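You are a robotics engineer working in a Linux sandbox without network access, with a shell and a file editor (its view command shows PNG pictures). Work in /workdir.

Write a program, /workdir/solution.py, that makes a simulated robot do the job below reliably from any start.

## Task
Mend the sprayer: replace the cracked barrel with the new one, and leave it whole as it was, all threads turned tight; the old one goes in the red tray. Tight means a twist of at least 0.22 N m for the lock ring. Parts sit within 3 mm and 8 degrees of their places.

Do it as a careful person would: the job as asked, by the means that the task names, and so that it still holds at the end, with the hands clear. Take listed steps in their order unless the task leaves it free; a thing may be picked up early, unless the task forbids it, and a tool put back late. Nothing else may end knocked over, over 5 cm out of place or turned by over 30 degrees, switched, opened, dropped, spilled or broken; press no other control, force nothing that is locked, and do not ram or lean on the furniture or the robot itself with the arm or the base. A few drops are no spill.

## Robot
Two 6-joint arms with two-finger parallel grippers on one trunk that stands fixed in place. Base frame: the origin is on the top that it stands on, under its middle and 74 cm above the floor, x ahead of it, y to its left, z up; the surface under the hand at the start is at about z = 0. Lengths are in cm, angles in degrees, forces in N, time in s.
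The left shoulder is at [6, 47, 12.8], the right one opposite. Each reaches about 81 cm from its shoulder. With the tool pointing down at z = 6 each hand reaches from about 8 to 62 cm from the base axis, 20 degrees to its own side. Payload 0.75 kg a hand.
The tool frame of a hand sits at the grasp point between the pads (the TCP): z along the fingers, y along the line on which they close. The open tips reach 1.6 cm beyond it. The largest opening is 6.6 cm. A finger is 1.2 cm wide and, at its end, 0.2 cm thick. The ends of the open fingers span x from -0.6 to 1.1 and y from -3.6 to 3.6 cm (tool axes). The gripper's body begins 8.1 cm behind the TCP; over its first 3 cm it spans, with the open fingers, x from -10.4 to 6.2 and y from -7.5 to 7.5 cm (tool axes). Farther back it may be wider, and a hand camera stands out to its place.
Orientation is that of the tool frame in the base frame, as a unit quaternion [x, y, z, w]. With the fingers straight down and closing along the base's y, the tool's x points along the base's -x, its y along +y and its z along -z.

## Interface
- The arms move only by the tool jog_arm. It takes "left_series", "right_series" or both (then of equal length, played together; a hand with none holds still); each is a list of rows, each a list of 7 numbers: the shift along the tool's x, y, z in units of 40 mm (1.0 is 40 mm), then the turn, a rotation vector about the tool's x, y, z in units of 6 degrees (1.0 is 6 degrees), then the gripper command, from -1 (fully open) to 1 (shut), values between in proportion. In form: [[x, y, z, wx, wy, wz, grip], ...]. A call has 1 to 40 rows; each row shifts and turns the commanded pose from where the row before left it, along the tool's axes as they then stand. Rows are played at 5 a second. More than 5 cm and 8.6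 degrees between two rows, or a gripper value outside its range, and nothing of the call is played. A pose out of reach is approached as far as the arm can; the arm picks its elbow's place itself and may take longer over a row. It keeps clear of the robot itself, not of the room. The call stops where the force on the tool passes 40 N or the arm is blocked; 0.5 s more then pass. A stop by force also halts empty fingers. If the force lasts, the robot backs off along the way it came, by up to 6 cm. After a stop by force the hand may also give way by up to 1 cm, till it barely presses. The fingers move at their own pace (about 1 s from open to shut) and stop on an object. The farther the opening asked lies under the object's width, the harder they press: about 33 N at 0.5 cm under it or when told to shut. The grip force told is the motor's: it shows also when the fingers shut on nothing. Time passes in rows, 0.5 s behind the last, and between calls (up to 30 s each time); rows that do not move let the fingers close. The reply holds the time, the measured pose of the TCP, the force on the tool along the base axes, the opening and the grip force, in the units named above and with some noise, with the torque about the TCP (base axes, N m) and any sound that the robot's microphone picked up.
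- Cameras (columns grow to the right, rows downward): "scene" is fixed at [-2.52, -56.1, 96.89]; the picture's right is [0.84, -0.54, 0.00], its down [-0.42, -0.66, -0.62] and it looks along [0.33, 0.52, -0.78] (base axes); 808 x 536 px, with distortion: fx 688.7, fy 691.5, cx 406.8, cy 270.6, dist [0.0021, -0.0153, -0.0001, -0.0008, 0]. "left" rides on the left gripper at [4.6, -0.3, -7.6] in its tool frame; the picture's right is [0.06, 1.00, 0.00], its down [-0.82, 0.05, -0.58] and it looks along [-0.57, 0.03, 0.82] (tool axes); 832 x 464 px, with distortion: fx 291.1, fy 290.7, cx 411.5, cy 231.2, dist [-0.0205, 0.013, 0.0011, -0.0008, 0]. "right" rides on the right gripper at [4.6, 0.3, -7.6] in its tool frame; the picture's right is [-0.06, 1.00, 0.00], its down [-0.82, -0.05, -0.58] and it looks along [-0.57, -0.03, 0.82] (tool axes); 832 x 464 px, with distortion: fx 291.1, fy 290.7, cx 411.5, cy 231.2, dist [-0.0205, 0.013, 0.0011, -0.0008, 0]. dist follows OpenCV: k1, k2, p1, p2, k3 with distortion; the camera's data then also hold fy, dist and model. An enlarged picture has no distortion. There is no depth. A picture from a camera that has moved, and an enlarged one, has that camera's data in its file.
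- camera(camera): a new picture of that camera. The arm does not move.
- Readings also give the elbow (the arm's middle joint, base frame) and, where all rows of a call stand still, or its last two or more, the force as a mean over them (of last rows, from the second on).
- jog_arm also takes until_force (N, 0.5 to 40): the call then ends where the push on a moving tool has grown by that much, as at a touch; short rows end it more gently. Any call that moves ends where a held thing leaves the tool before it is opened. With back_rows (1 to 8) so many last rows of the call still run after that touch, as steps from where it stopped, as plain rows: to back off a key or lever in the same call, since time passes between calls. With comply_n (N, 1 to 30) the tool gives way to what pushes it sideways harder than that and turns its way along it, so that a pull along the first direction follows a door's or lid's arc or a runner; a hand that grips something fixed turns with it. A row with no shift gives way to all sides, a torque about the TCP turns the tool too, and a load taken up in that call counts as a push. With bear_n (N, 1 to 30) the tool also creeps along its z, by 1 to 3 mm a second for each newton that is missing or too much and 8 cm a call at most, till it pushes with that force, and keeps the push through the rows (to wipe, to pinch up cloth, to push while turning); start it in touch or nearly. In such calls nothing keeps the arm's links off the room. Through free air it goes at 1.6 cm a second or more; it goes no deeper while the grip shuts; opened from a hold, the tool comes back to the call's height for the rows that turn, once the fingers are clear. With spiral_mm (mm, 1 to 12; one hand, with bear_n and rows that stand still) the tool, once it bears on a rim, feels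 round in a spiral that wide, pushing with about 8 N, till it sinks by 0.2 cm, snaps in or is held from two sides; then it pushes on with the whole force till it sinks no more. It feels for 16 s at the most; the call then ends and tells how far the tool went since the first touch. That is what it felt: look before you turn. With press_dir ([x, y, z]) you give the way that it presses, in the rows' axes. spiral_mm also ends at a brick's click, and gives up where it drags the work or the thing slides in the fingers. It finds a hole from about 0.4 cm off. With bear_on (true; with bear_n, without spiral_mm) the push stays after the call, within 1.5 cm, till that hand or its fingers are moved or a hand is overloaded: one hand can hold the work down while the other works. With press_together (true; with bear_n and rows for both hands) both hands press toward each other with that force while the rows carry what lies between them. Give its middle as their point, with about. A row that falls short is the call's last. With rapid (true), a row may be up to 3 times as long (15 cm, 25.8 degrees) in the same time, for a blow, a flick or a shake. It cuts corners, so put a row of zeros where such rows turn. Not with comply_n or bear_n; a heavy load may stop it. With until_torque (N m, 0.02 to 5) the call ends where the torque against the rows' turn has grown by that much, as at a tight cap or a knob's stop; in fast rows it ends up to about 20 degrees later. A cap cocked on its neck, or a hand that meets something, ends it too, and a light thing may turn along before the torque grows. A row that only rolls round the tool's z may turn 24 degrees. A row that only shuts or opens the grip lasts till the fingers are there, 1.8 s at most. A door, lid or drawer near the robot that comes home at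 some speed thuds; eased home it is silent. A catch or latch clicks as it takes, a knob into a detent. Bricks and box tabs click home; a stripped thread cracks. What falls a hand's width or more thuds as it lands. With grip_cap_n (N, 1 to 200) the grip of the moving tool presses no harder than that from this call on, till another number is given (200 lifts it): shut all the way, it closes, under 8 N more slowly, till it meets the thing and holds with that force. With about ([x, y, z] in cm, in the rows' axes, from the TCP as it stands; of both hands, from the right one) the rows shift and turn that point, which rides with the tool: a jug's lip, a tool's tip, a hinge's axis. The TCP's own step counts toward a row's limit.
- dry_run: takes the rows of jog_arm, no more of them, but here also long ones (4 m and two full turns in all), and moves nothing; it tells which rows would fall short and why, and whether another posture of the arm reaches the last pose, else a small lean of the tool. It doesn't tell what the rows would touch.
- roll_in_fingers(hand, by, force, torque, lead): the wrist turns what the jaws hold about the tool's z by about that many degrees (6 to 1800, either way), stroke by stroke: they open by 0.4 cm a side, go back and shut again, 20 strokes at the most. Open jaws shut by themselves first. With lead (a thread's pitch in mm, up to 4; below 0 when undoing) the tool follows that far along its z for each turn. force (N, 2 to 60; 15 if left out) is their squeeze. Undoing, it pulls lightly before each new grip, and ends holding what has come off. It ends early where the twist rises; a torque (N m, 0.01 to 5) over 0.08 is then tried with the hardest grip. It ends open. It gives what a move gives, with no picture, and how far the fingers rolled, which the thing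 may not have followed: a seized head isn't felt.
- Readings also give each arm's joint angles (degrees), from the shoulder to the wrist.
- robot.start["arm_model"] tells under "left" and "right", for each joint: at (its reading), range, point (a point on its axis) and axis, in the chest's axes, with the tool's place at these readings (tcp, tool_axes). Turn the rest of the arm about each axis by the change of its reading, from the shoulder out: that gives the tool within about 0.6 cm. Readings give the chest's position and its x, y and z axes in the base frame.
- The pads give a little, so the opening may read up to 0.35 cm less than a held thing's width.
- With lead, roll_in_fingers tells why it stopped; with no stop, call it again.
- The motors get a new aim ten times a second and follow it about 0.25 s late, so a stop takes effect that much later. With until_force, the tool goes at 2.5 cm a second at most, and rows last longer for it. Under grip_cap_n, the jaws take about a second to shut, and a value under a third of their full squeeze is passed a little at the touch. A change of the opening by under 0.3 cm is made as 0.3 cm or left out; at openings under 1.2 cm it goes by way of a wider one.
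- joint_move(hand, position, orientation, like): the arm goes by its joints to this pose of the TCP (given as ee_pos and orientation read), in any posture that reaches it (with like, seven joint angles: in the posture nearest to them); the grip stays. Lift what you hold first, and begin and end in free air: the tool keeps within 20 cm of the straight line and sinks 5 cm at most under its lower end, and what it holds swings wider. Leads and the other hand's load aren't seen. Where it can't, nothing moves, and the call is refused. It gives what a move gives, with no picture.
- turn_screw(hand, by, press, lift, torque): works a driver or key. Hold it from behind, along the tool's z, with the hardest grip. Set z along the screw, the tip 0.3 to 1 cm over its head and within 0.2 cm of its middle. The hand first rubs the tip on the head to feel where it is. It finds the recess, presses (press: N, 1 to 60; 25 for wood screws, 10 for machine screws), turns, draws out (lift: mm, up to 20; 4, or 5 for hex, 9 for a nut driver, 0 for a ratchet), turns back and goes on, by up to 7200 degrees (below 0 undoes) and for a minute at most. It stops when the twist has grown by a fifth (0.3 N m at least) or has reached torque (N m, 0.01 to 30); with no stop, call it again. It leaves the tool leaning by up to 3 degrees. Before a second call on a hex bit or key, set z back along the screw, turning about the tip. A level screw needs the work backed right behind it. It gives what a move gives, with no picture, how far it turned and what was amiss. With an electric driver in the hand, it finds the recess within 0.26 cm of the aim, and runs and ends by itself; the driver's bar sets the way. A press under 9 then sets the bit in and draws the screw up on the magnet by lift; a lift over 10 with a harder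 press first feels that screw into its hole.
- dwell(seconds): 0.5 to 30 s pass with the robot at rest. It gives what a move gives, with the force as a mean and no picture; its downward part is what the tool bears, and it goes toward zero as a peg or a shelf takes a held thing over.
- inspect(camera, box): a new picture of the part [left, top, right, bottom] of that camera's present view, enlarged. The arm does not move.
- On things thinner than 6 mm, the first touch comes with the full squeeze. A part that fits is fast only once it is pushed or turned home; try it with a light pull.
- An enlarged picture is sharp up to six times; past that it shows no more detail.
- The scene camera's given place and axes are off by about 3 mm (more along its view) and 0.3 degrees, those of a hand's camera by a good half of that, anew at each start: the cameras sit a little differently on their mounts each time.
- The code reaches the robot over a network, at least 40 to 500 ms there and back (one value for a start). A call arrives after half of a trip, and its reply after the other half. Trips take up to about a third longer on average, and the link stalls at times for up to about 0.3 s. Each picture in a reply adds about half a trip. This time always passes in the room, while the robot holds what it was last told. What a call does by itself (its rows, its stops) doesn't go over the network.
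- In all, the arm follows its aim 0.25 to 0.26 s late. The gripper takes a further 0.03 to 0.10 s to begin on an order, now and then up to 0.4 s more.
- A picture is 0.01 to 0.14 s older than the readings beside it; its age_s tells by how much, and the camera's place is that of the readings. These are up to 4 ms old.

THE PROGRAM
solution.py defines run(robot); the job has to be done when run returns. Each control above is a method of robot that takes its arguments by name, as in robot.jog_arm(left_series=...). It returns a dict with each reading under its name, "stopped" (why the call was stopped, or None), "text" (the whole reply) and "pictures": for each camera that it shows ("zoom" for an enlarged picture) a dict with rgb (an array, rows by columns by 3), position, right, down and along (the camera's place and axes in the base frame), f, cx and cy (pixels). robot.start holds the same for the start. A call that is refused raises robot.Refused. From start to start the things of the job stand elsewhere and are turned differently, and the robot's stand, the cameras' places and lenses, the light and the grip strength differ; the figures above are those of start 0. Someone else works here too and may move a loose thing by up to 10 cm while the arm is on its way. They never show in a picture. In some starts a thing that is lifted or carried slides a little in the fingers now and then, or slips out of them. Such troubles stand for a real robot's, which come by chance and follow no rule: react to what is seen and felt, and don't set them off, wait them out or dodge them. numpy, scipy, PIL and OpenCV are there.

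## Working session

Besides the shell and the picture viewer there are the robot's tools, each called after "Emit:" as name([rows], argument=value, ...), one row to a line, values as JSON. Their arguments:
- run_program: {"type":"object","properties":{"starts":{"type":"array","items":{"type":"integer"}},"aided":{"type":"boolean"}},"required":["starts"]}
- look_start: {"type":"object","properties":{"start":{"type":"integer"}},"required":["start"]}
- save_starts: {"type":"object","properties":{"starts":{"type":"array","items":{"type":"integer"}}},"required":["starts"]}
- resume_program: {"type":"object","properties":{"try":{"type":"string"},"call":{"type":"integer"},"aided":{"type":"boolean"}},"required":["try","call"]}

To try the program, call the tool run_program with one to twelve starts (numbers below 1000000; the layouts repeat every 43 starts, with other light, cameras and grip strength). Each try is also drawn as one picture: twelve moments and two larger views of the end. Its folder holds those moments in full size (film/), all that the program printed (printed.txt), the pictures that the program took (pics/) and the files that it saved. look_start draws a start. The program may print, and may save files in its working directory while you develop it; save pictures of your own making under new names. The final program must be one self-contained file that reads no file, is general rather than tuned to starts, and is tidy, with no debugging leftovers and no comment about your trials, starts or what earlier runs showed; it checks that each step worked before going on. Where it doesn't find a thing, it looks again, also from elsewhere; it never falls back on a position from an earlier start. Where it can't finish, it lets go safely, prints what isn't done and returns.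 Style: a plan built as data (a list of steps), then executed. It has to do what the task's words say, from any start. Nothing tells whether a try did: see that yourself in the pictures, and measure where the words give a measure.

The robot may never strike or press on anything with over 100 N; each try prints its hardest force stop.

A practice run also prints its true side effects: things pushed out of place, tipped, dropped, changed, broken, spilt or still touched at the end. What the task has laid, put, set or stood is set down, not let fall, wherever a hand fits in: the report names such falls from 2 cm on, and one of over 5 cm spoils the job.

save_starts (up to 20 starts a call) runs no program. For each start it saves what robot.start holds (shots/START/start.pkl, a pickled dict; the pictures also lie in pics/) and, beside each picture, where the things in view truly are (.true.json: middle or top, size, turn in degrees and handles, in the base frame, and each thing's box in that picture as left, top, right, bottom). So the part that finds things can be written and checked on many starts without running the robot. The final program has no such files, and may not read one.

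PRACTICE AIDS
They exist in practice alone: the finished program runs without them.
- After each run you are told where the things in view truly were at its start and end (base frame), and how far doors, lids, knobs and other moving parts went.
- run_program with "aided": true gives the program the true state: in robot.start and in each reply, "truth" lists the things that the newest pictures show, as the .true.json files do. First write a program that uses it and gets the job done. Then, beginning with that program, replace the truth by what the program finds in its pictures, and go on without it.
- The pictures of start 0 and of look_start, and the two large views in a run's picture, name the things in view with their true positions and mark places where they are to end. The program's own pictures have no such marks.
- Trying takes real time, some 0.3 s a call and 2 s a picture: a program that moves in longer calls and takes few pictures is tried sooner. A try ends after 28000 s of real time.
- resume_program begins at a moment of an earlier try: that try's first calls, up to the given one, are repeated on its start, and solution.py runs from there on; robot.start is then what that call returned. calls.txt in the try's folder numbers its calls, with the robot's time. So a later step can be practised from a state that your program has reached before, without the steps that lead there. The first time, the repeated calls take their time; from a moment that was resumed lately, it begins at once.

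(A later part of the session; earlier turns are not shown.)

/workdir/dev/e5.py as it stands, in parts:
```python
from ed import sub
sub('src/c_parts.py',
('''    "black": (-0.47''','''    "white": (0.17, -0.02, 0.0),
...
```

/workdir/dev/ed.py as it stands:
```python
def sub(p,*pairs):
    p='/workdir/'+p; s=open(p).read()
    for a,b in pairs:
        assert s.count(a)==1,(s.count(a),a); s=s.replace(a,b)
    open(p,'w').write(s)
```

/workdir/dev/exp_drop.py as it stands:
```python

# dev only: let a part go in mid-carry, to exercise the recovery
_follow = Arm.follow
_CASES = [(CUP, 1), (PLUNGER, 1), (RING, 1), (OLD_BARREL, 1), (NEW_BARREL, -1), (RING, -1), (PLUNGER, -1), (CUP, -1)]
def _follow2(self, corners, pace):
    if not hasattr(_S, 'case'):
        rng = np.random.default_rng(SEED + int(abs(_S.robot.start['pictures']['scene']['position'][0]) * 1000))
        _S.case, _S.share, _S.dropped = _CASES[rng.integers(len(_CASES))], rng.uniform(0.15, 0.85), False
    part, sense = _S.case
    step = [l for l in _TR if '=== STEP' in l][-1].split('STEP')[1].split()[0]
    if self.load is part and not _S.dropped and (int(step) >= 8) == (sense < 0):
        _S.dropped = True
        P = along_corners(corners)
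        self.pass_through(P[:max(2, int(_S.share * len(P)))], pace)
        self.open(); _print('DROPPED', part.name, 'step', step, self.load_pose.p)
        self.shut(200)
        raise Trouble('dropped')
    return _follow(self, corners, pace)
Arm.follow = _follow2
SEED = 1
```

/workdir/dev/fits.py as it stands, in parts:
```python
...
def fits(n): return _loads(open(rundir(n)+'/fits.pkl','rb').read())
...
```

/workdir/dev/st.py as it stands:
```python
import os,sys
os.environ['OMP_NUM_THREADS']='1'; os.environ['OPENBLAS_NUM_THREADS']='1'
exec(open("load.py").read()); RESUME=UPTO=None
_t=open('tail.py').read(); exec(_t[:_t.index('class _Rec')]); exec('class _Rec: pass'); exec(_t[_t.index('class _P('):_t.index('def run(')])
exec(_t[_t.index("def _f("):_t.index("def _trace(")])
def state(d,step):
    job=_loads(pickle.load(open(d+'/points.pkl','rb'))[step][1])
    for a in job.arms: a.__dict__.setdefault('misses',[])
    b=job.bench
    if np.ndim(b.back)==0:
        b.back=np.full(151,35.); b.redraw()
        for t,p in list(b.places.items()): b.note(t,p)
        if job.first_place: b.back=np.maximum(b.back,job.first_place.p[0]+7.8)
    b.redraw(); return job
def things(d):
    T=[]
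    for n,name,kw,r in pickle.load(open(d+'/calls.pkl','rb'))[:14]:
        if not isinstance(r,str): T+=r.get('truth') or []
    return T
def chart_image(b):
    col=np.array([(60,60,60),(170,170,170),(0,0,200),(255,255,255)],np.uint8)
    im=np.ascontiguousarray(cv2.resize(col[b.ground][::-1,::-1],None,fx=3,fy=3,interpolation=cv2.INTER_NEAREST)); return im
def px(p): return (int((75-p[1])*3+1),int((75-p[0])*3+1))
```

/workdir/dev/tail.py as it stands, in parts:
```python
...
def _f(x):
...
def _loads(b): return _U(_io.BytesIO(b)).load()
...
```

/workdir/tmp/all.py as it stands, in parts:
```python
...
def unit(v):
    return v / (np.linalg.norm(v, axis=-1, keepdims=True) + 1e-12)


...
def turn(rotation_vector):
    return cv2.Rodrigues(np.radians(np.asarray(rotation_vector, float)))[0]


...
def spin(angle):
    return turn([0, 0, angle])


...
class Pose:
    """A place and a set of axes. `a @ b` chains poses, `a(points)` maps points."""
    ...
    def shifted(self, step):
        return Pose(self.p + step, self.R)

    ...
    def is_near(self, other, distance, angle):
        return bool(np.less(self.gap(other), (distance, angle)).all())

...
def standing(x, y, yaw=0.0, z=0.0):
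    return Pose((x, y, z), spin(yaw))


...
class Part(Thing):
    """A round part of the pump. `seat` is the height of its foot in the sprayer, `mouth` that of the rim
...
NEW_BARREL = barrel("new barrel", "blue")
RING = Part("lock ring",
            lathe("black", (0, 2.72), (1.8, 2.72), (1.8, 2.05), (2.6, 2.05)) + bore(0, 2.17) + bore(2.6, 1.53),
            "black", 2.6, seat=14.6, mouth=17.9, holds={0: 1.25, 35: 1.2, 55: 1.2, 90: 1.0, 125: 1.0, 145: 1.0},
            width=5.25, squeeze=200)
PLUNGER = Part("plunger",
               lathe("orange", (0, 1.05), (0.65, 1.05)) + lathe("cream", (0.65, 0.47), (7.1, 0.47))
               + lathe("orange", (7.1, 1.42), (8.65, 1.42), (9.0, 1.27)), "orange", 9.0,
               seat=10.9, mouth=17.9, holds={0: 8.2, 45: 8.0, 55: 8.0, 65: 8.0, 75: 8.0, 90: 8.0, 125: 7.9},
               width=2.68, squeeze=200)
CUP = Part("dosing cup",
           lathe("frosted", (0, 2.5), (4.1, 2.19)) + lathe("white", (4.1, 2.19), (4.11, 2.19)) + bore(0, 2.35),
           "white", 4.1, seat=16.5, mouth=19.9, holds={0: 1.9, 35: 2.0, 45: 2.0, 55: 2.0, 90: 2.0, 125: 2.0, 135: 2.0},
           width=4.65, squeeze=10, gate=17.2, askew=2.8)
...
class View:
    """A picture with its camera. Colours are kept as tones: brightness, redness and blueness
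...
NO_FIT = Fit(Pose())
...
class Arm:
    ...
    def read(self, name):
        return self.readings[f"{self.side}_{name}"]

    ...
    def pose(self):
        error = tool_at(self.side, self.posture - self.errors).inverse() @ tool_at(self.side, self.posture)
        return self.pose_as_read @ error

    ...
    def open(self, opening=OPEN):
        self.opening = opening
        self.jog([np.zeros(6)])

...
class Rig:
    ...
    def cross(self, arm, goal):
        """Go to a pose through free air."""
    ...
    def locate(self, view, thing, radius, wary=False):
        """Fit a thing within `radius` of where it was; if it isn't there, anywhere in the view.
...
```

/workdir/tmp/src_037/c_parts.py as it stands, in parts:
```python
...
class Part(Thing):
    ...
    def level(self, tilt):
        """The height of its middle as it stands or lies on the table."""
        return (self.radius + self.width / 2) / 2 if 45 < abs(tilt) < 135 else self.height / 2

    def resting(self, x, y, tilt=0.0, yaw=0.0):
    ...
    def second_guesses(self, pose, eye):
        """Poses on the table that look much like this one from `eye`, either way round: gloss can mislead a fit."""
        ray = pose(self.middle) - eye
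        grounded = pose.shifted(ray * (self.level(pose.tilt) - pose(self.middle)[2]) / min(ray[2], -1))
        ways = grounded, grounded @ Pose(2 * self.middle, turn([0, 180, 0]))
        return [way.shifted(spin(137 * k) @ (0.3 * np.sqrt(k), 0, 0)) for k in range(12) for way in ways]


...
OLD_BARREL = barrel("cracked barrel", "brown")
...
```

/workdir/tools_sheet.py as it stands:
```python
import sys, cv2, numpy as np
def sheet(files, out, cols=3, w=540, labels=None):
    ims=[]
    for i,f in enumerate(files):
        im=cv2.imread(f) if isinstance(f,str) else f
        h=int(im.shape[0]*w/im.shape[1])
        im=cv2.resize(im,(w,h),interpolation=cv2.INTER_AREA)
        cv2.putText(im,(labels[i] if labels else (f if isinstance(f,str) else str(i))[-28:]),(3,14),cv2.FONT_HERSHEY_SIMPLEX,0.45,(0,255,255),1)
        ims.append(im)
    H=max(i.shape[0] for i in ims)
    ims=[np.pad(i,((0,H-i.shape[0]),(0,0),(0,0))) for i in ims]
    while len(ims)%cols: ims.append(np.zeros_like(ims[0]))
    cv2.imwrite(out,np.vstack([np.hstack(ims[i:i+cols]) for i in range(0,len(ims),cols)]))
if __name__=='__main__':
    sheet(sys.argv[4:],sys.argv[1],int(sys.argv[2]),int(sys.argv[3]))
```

View /workdir/tmp/a.png

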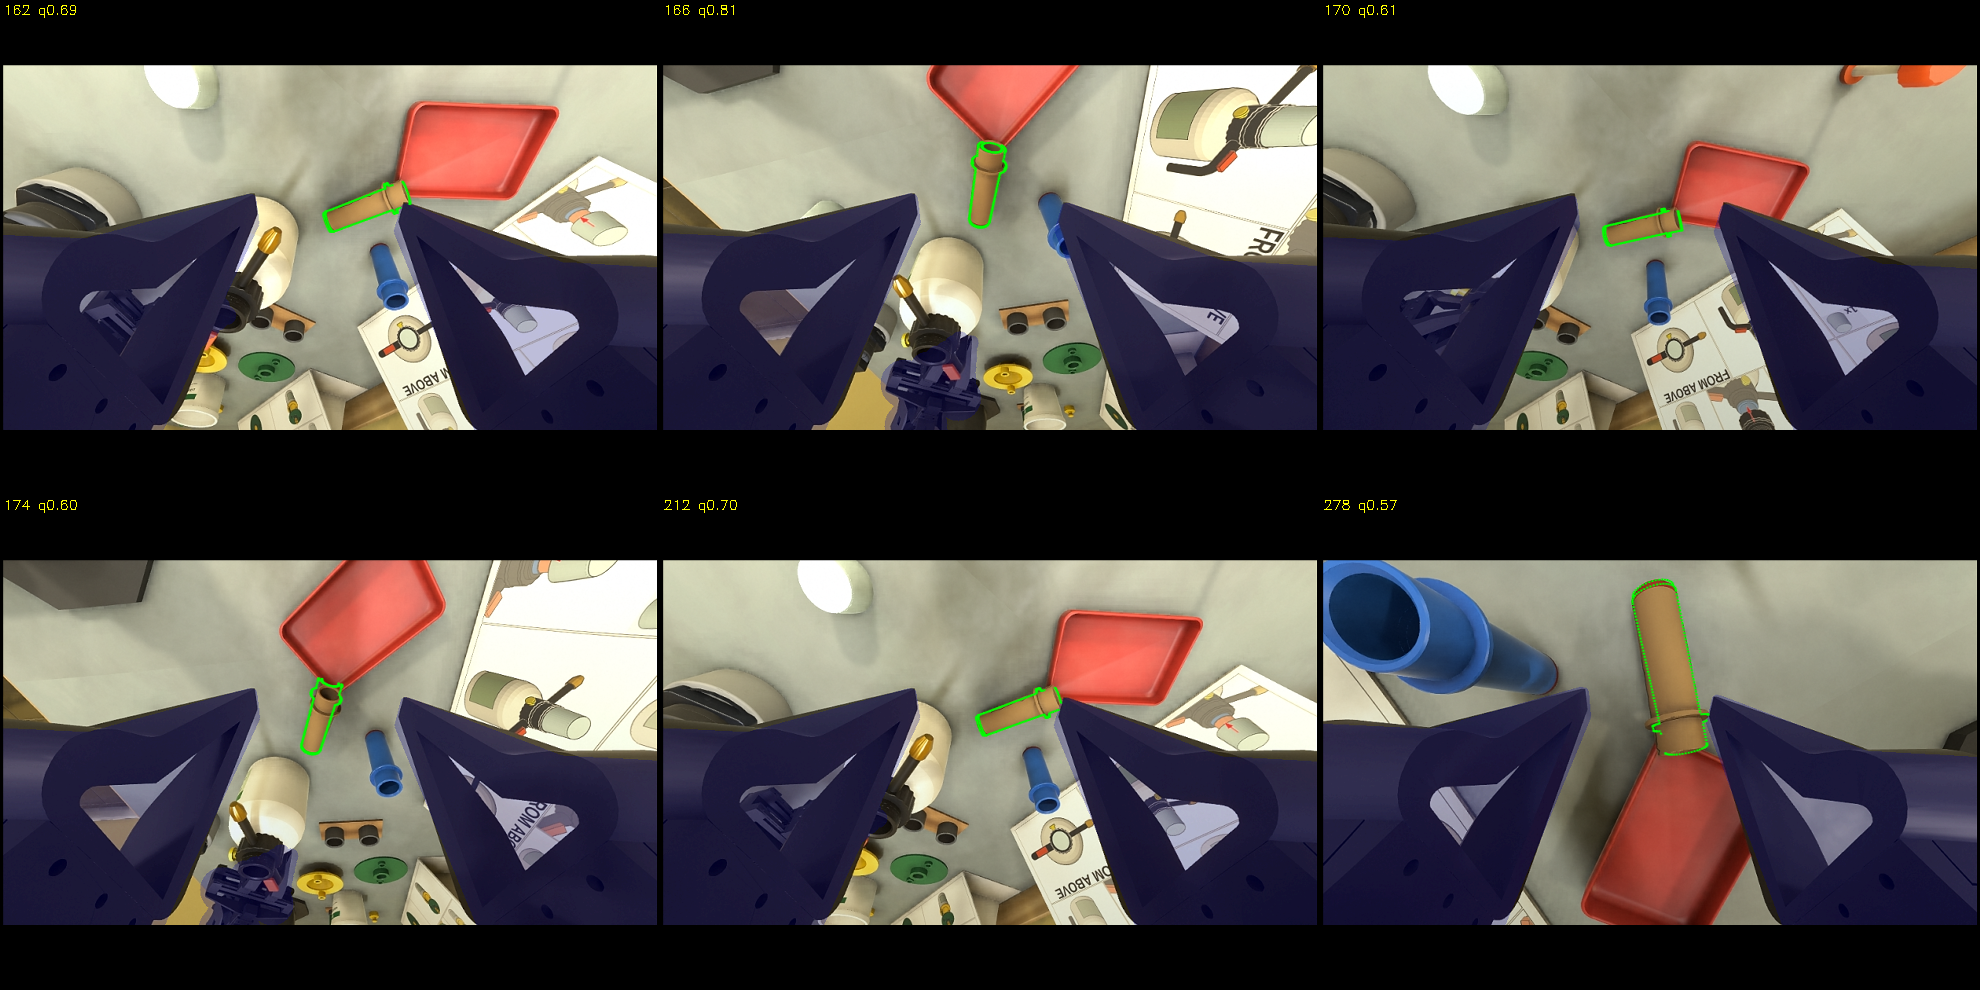

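```bash
cd /workdir; awk '/STEP 7/,/STEP 8/' runs/044_start222/trace.txt | cut -c1-200 | grep -v "hunt" | sed -n '260,330p'; cat dev/load.py | head -40
```

```text
350  888.6     pick_up L cracked barrel <[26.4  16.23  1.1 ] y-120 t90.4> <[-0.66  0.    5.97] y180 t115.0>
351  896.4      travel L <[30.91 23.99  8.04] y-120 t154.6> off [-0.03 -0.25  0.37] 1.0 q [-29.   4. 118. -29.  62. -73.]
352  896.4      locate cracked barrel m0.57 q0.58 s0.97 [28.35 21.67  1.54] y-111.7 t90.4 TRUE [27.7, 21.4, 2.7] y-91 t76
354  902.3      settle L 1 calls off [-0.09 -0.08 -0.1 ] 0.4
355  902.3      locate cracked barrel m0.56 q0.59 s1.00 [28.53 21.84  1.89] y-156.0 t90.1 TRUE [27.7, 21.4, 2.7] y-91 t76
357  908.6      settle L 1 calls off [-0.01 -0.06 -0.01] 0.3
358  910.0      shut L [200] None [28.58 22.4   2.34] w3.00 F[ 0.7 -1.9  1.9] tw-0.04 q6 -75.8
359  911.9    put_in_tray L
360  918.4     travel L <[37.71 34.41 11.97] y95 t115.0> off [ 0.25 -0.15  0.84] 1.6 q [ 10.   7. 128. -69.  77. 134.]
361  918.4     locate red tray m0.00 q0.00 s0.00 [0.  0.  1.2] y0.0 t0.0 TRUE [33.4, 33.1, 1.2] y-55 t0
362  918.4     hold q0.73 s0.49 /10 foot [ 6.08 -0.27  3.83] axis [-45.5    1.48 -34.79] mid [37.85 34.45 10.85] TRUE [37.3, 34.2, 11.9] y101 t16 h 5.78
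362  918.4     set_down L <[37.77 33.75 -0.01] y-85 t0.0>
363  921.4      settle L 1 calls off [-0.05 -0.14  0.12] 0.2
365  926.7      bear L [3.00 3.50] 1.56 [37.86 32.83  6.55] w3.00 F[1.1 0.3 4.8] tw-0.03 q6 133.6
366  929.6      bear L [3.00 2.20] 0.01 [37.85 32.82  6.54] w3.00 F[0.7 0.2 6.4] tw-0.05 q6 133.8
367  931.6      open L [5.75] None [37.87 32.81  6.55] w5.80 F[-1.6 -0.1  0.3] tw0.08 q6 133.8
369  933.9      locate cracked barrel m0.87 q0.89 s0.76 [37.64 33.55  5.47] y-84.8 t2.3 TRUE [37.1, 32.9, 5.7] y101 t0
369  933.9     find red tray
370  938.5      travel L <[23.3  38.35 21.  ] y153 t180.0> off [0.27 0.08 0.38] 1.3 q [-27. -32. 122.   0.  89.   0.]
371  938.5      locate red tray m0.96 q0.96 s0.79 [34.07 33.    0.76] y125.1 t2.9 TRUE [33.4, 33.1, 1.2] y-55 t0
371  938.5     find cracked barrel
372  940.5      travel L <[26.6  38.24 21.  ] y157 t180.0> off [-0.57  0.35 -0.35] 0.9 q [-23. -26. 120.   1.  87.  -0.]
373  940.5      locate cracked barrel m0.92 q0.94 s0.82 [37.55 33.01  5.5 ] y-84.8 t1.0 TRUE [37.1, 32.9, 5.7] y101 t0
373  940.5    in tray True [-2.   -2.86  5.94]
373  940.5  PRINT done: put the cracked barrel in the red tray
373  940.5  END real 1180 s cpu 326 s
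import glob,pickle,sys,json,time
sys.path.insert(0,'/workdir')
def source(upto='z'):
    return ''.join(open(f).read() for f in sorted(glob.glob('/workdir/src/*.py')) if f.split('/')[-1][0]<=upto)
open('/workdir/tmp/all.py','w').write(source())
exec(compile(source(),'/workdir/tmp/all.py','exec'))
np.set_printoptions(precision=2,suppress=True,linewidth=170)
from tools_sheet import sheet
def log(n): return pickle.load(open(glob.glob(f'/workdir/runs/{n:03d}_*')[0]+'/log.pkl','rb'))
def start(s): return pickle.load(open(f'/workdir/shots/{s}/start.pkl','rb'))
def truths(s):
    T={}
    for c in('scene','left','right'):
        for t in json.load(open(f'/workdir/shots/{s}/pics/000_{c}.true.json'))['things']: T[t['name']]=t
    return T
def draw(view,items,crop=True,size=540,others=()):
    im=view.rgb[:,:,::-1].copy(); m=view.blocked_at<999; im[m]=im[m]//4*3+np.array([40,0,0],np.uint8)
    E=[Edges(view,s,p,others,step=.2) for s,p in items]; px=np.vstack([e.pixels for e in E]+[np.zeros((0,2))])
    lo,hi=(px.min(0),px.max(0)) if crop and len(px) else (np.zeros(2),view.size)
    mid=(lo+hi)/2; w=max(hi[0]-lo[0],(hi[1]-lo[1])*1.33)*(1.15 if crop else 1)+8; k=size/w
    M=np.array([[k,0,size/2-k*mid[0]],[0,k,size*.375-k*mid[1]]]); im=cv2.warpAffine(im,M,(size,int(size*.75)),flags=cv2.INTER_CUBIC)
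    for u in px@M[:,:2].T+M[:,2]: cv2.circle(im,(int(u[0]*8),int(u[1]*8)),7 if crop else 4,(0,255,0),-1,cv2.LINE_AA,3)
    return im
def truth(e,name):
    for t in e['truth'] or []:
        if t['name']==name: return t
def qof(st,h): return np.delete(st[h+'_joint angles'],2)*MIRRORS[h]
def tool(st,h): return Pose(st[h+'_ee_pos'],Rotation.from_quat(st[h+'_orientation']).as_matrix())
def draw2(view,shape,pose,size=540,others=()):
    im=view.rgb[:,:,::-1].copy(); im=(255*(im/255.)**.7).astype(np.uint8)
    e=Edges(view,shape,pose,others); px=e.pixels
    scale=view.scale(pose(e.points).mean(axis=0)); tight=max(1.2,.07*scale)
    off,clear=e.offsets(view,2*tight,max(1.5,.05*scale))
    lo,hi=px.min(0),px.max(0); mid=(lo+hi)/2; w=max(hi[0]-lo[0],(hi[1]-lo[1])*1.33)*1.15+8; k=size/w
    M=np.array([[k,0,size/2-k*mid[0]],[0,k,size*.375-k*mid[1]]]); im=cv2.warpAffine(im,M,(size,int(size*.75)),flags=cv2.INTER_CUBIC)
    for u,o,c in zip(px@M[:,:2].T+M[:,2],off,clear):
        col=(0,0,255) if c<.2 else (0,255,255) if c<.6 else (255,0,255) if abs(o)>1.3*tight else (0,255,0)
        cv2.circle(im,(int(u[0]*8),int(u[1]*8)),10,col,-1,cv2.LINE_AA,3)
    return im
def wrap(a): return (a+180.)%360.-180.
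```

```bash
cd /workdir/dev; cp -r ../src ../tmp/src_044; python3 - <<'EOF'
from ed import sub
sub('src/c_parts.py',
('''        """The height of its middle as it stands or lies on the table."""
        return (self.radius + self.width / 2) / 2 if 45 < abs(tilt) < 135 else self.height / 2
''','''        """The height of its middle as it stands on the table or lies there, maybe propped on something."""
        propped = max(self.height / 2 * abs(np.cos(np.radians(tilt))) - 0.3, 0)
        return (self.radius + self.width / 2) / 2 + propped if 45 < abs(tilt) < 135 else self.height / 2
'''),
('''        ray = pose(self.middle) - eye
        grounded = pose.shifted(ray * (self.level(pose.tilt) - pose(self.middle)[2]) / min(ray[2], -1))
        ways = grounded, grounded @ Pose(2 * self.middle, turn([0, 180, 0]))
''','''        middle, ways = pose(self.middle), [pose.R]
        ray = middle - eye
        if 45 < pose.tilt < 135:
            ways += [turn(angle * unit(np.cross(ray, pose.axis))) @ pose.R for angle in (-16, 16)]
        ways = [Pose(middle - R @ self.middle, R) for way in ways for R in (way, way @ turn([0, 180, 0]))]
        ways = [way.shifted(ray * (self.level(way.tilt) - middle[2]) / min(ray[2], -1)) for way in ways]
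'''))
EOF
cat > r45.py <<'EOF'
exec(open('st.py').read())
import time
def calls(d): return {c[0]:c for c in pickle.load(open(d+'/calls.pkl','rb'))}
def picture(C,k):
    p=dict(list(C[k][3]['pictures'].values())[0]); p['rgb']=cv2.imdecode(p['rgb'],1); return p
def view_of(C,f):
    v=View(picture(C,f['n'])); v.pose=f['cam']; b=cv2.imdecode(f['blocked'],0).astype(np.float32); b[b==255]=1e3; v.blocked_at=b; return v
for d,ns in (('/workdir/runs/044_start222',(162,164,166,170,172,174,176,180,198,202,212,216,278,281)),('/workdir/runs/043_start222',(159,163,165,226,230,234,236,238))):
    C=calls(d); F=_loads(open(d+'/fits.pkl','rb').read()); job=state(d,7)
    job.bench.fitted.pop(OLD_BARREL,None); job.bench.lost[OLD_BARREL]=standing(27,18)
    for n in ns:
        f=[f for f in F if f['n']==n][0]; v=view_of(C,f); t=time.time()
        import types
        fit=job.locate(v,OLD_BARREL,4.0)
        T=[t_ for t_ in C[n][3].get('truth') or [] if t_['name']=='cracked barrel']
        print(n,'m%.2f'%fit.merit,_f(fit),fit.pose(OLD_BARREL.middle),T and (T[0]['centre'],T[0].get('tilt')),'%.1fs'%(time.time()-t))
EOF
python3 r45.py
```

```text
162 m0.64 q0.70 s0.98 <[26.68 16.66  1.12] y65 t74.9> [28.55 21.42  2.5 ] ([27.9, 21.4, 2.7], 75) 4.6s
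164 m0.58 q0.63 s0.83 <[26.76 16.59  1.2 ] y64 t76.0> [28.63 21.38  2.49] ([27.9, 21.4, 2.7], 75) 2.2s
166 m0.80 q0.89 s1.00 <[26.63 17.1   1.58] y69 t72.4> [28.46 21.81  3.18] ([27.9, 21.4, 2.7], 75) 4.2s
170 m0.72 q0.78 s1.00 <[26.62 16.63  1.1 ] y64 t75.9> [28.51 21.41  2.39] ([27.9, 21.4, 2.7], 75) 2.9s
172 m0.60 q0.66 s0.80 <[26.57 16.53  1.36] y64 t76.4> [28.49 21.31  2.62] ([27.9, 21.4, 2.7], 75) 2.7s
174 m0.79 q0.89 s1.00 <[26.61 17.28  1.69] y68 t72.8> [28.42 22.01  3.26] ([27.9, 21.4, 2.7], 75) 4.1s
176 m0.62 q0.84 s0.46 <[26.5  16.86  1.92] y67 t74.7> [28.41 21.6   3.32] ([27.9, 21.4, 2.7], 75) 2.9s
180 m0.69 q0.75 s1.00 <[26.63 16.55  1.13] y63 t76.2> [28.54 21.33  2.4 ] ([27.9, 21.4, 2.7], 75) 3.0s
198 m0.63 q0.69 s0.80 <[26.62 16.57  1.31] y-117 t77.1> [28.59 21.35  2.5 ] ([27.9, 21.4, 2.7], 75) 4.3s
202 m0.68 q0.74 s1.00 <[26.31 16.42  1.48] y-122 t78.0> [28.38 21.17  2.59] ([27.9, 21.4, 2.7], 75) 4.0s
212 m0.65 q0.70 s0.93 <[26.65 16.68  1.16] y65 t75.1> [28.5  21.46  2.52] ([27.9, 21.4, 2.7], 75) 4.4s
216 m0.70 q0.76 s1.00 <[26.65 16.59  1.11] y63 t76.2> [28.56 21.37  2.37] ([27.9, 21.4, 2.7], 75) 3.3s
278 m0.73 q0.80 s0.96 <[26.67 16.8   1.48] y69 t75.6> [28.54 21.58  2.8 ] ([27.9, 21.4, 2.7], 75) 2.4s
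281 m0.71 q0.86 s0.89 <[26.59 16.67  1.73] y68 t76.5> [28.46 21.47  2.97] ([27.9, 21.4, 2.7], 75) 2.4s
159 m0.78 q0.91 s0.83 <[21.35 21.95  1.17] y-54 t86.6> [18.23 26.22  1.49] ([17.8, 26.1, 1.8], 87) 5.1s
163 m0.83 q0.97 s1.00 <[21.32 21.73  1.24] y126 t86.3> [18.2  26.    1.59] ([17.8, 26.1, 1.8], 87) 5.2s
165 m0.72 q0.87 s0.96 <[21.49 21.8   1.71] y126 t87.8> [18.35 26.06  1.91] ([17.8, 26.1, 1.8], 87) 4.1s
226 m0.58 q0.73 s0.67 <[35.36 36.59  0.98] y-39 t75.2> [39.18 33.18  2.34] ([37.8, 33.4, 3.1], 74) 5.0s
230 m0.56 q0.78 s0.52 <[ 21.83 -32.37   1.88] y73 t89.7> [ 23.39 -27.31   1.91] ([37.8, 33.4, 3.1], 74) 4.4s
234 m0.55 q0.69 s0.83 <[34.65 36.72  1.47] y-39 t76.5> [38.58 33.39  2.71] ([37.8, 33.4, 3.1], 74) 3.4s
236 m0.61 q0.79 s0.71 <[35.58 36.94  0.79] y-34 t79.0> [39.62 33.66  1.8 ] ([37.8, 33.4, 3.1], 74) 4.4s
238 m0.62 q0.79 s0.83 <[34.44 36.92  1.59] y-44 t76.8> [38.31 33.5   2.8 ] ([37.8, 33.4, 3.1], 74) 5.2s
```

```bash
cd /workdir/dev; cat > r46.py <<'EOF'
exec(open('st.py').read())
import time,glob
def calls(d): return {c[0]:c for c in pickle.load(open(d+'/calls.pkl','rb'))}
def picture(C,k):
    p=dict(list(C[k][3]['pictures'].values())[0]); p['rgb']=cv2.imdecode(p['rgb'],1); return p
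def view_of(C,f):
    v=View(picture(C,f['n'])); v.pose=f['cam']; b=cv2.imdecode(f['blocked'],0).astype(np.float32); b[b==255]=1e3; v.blocked_at=b; return v
def old_level(self,tilt): return (self.radius + self.width / 2) / 2 if 45 < abs(tilt) < 135 else self.height / 2
def old_sg(self, pose, eye):
    ray = pose(self.middle) - eye
    grounded = pose.shifted(ray * (self.level(pose.tilt) - pose(self.middle)[2]) / min(ray[2], -1))
    ways = grounded, grounded @ Pose(2 * self.middle, turn([0, 180, 0]))
    return [way.shifted(spin(137 * k) @ (0.3 * np.sqrt(k), 0, 0)) for k in range(12) for way in ways]
NEW=(Part.level,Part.second_guesses); OLD=(old_level,old_sg)
TN={OLD_BARREL: 'cracked barrel', NEW_BARREL: 'barrel', RING: 'lock ring', PLUNGER: 'pump plunger', CUP: 'dosing cup'}
def which(shape):
    for p in TN:
        if len(shape)==len(p.shape) and [s.paint for s in shape]==[s.paint for s in p.shape]: return p
for d in sorted(sum((glob.glob('/workdir/runs/%s_*'%r) for r in sys.argv[1:]),[])):
    try: F=_loads(open(d+'/fits.pkl','rb').read())
    except Exception as e: print(d,e); continue
    seen=set(); C=None
    for f in F:
        part=which(f['shape'])
        if not part or not f['args'] or f['args'][1][3]!=6 or f['n'] in seen: continue
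        seen.add(f['n'])
        if not 45<f['guess'].tilt<135 or f['args'][2]==0.1: continue
        if C is None: C=calls(d); job=state(d,1)
        T=[t_ for t_ in C[f['n']][3].get('truth') or [] if t_['name']==TN[part]]
        if not T: continue
        v=view_of(C,f); job.bench.places={part:f['guess']}; job.bench.placed=lambda *b,f=f:list(f['others']); job.bench.hunt=lambda *a:NO_FIT
        out=[]
        for Part.level,Part.second_guesses in (OLD,NEW):
            fit=job.locate(v,part,f['args'][2]); out.append(fit)
        same=out[0].pose.is_near(out[1].pose,0.1,1)
        print(d[-12:],f['n'],part.name,'SAME m%.2f'%out[0].merit if same else ' | '.join('m%.2f %s t%.0f'%(o.merit,o.pose(part.middle),o.pose.tilt) for o in out),T[0]['centre'],T[0].get('tilt'),flush=True)
EOF
(python3 r46.py 035 036 > ../tmp/o1.txt &) ; python3 r46.py 037 043 > ../tmp/o2.txt; sleep 5; cat ../tmp/o1.txt ../tmp/o2.txt | grep -c SAME; cat ../tmp/o1.txt ../tmp/o2.txt | grep -v SAME
```

```text
68
/035_start63 11 new barrel m0.82 [ 30.9  -36.3    0.63] t93 | m0.84 [ 30.74 -36.36   0.94] t86 [30.4, -36.5, 1.7] 87
037_start177 12 new barrel m0.80 [18.34 -5.9   0.54] t91 | m0.82 [18.27 -6.08  0.85] t84 [18.1, -6.4, 1.8] 87
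037_start177 15 new barrel m0.59 [18.2  -6.77  1.86] t90 | m0.72 [18.07 -6.75  1.98] t83 [18.1, -6.4, 1.8] 87
037_start189 15 new barrel m0.79 [ 28.12 -26.87   1.99] t87 | m0.80 [ 28.12 -26.88   2.09] t86 [28.2, -27.3, 2.0] 84
043_start216 182 new barrel m0.74 [38.3  23.81  0.67] t87 | m0.85 [37.56 24.03  1.89] t72 [36.6, 24.0, 2.9] 72
043_start216 195 new barrel m0.62 [37.17 24.87  2.34] t86 | m0.83 [37.18 24.49  2.76] t72 [36.6, 24.0, 2.9] 72
043_start216 198 new barrel m0.46 [37.31 24.93  2.49] t85 | m0.80 [37.21 24.34  3.06] t70 [36.6, 24.0, 2.9] 72
043_start216 204 new barrel m0.59 [37.23 24.83  2.16] t87 | m0.85 [37.19 24.47  2.76] t72 [36.6, 24.0, 2.9] 72
043_start216 206 new barrel m0.53 [37.16 24.94  2.38] t86 | m0.83 [37.22 24.37  3.01] t71 [36.6, 24.0, 2.9] 72
043_start218 198 lock ring m0.83 [27.43 35.21  2.68] t83 | m0.85 [27.21 35.07  2.61] t69 [27.5, 35.7, 2.8] 90
043_start220 12 new barrel m0.74 [18.34 -5.64  0.4 ] t95 | m0.85 [18.22 -5.9   0.86] t85 [18.1, -6.4, 1.8] 87
043_start221 314 dosing cup m0.86 [31.91 14.87  3.31] t94 | m0.86 [31.92 14.82  3.24] t92 [32.4, 15.5, 2.7] 95
043_start221 329 dosing cup m0.67 [32.06 15.06  2.8 ] t93 | m0.73 [31.99 14.86  2.67] t91 [32.7, 15.6, 2.7] 94
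043_start221 346 dosing cup m0.80 [28.1  28.49  2.47] t93 | m0.87 [27.94 28.51  2.67] t99 [29.1, 29.8, 2.3] 95
043_start224 189 new barrel m0.78 [ 5.8  16.89  1.41] t88 | m0.78 [ 5.79 16.89  1.52] t83 [5.6, 16.8, 1.8] 87
043_start225 311 dosing cup m0.77 [52.47 27.25  2.37] t102 | m0.75 [52.34 27.29  2.61] t102 [-65.6, -12.2, -71.7] 95
043_start225 313 dosing cup m0.54 [52.37 22.73  2.05] t89 | m0.62 [52.86 22.89  2.54] t82 [-65.6, -12.2, -71.7] 95
043_start225 315 dosing cup m0.69 [53.03 27.88  2.25] t108 | m0.78 [53.   27.7   2.44] t116 [-65.6, -12.2, -71.7] 95
043_start225 317 dosing cup m0.56 [58.11 27.52  2.4 ] t86 | m0.64 [57.82 25.8   3.08] t81 [-65.6, -12.2, -71.7] 95
043_start225 349 dosing cup m0.76 [53.68 27.27  1.97] t102 | m0.76 [53.6  27.3   2.13] t102 [-65.6, -12.2, -71.7] 95
043_start225 351 dosing cup m0.65 [54.32 27.28  1.63] t84 | m0.69 [53.08 26.96  3.14] t81 [-65.6, -12.2, -71.7] 95
043_start225 353 dosing cup m0.68 [54.16 27.48  2.32] t93 | m0.79 [54.03 28.06  2.91] t116 [-65.6, -12.2, -71.7] 95
043_start225 355 dosing cup m0.63 [52.53 27.03  2.64] t91 | m0.64 [52.99 27.08  2.27] t105 [-65.6, -12.2, -71.7] 95
```

```bash
cd /workdir/dev; python3 - <<'EOF'
from ed import sub
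sub('src/c_parts.py',
('''        if 45 < pose.tilt < 135:
            ways +=''','''        if 45 < pose.tilt < 135 and self.height > 4 * self.radius:  # one end may be propped up
            ways +='''))
EOF
sed -n '/def level/,/^def bore/p' ../src/c_parts.py; python3 build.py
```

```text
    def level(self, tilt):
        """The height of its middle as it stands on the table or lies there, maybe propped on something."""
        propped = max(self.height / 2 * abs(np.cos(np.radians(tilt))) - 0.3, 0)
        return (self.radius + self.width / 2) / 2 + propped if 45 < abs(tilt) < 135 else self.height / 2

    def resting(self, x, y, tilt=0.0, yaw=0.0):
        """On the table with its middle over (x, y): upright, lying (tilt 90) or upside down."""
        R = spin(yaw) @ turn([0, tilt, 0])
        return Pose(vec(x, y, self.level(tilt)) - R @ self.middle, R)

    def ways_to_rest(self, x, y):
        lying = [self.resting(x, y, 90, yaw) for yaw in np.arange(0, 360, 22.5)]
        return [self.resting(x, y), self.resting(x, y, 180)] + lying

    def guesses(self, pose):
        return [pose]

    def second_guesses(self, pose, eye):
        """Poses on the table that look much like this one from `eye`, either way round: gloss can mislead a fit."""
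        middle, ways = pose(self.middle), [pose.R]
        ray = middle - eye
        if 45 < pose.tilt < 135 and self.height > 4 * self.radius:  # one end may be propped up
            ways += [turn(angle * unit(np.cross(ray, pose.axis))) @ pose.R for angle in (-16, 16)]
        ways = [Pose(middle - R @ self.middle, R) for way in ways for R in (way, way @ turn([0, 180, 0]))]
        ways = [way.shifted(ray * (self.level(way.tilt) - middle[2]) / min(ray[2], -1)) for way in ways]
        return [way.shifted(spin(137 * k) @ (0.3 * np.sqrt(k), 0, 0)) for k in range(12) for way in ways]


def bore(height, radius):
2179 lines
```

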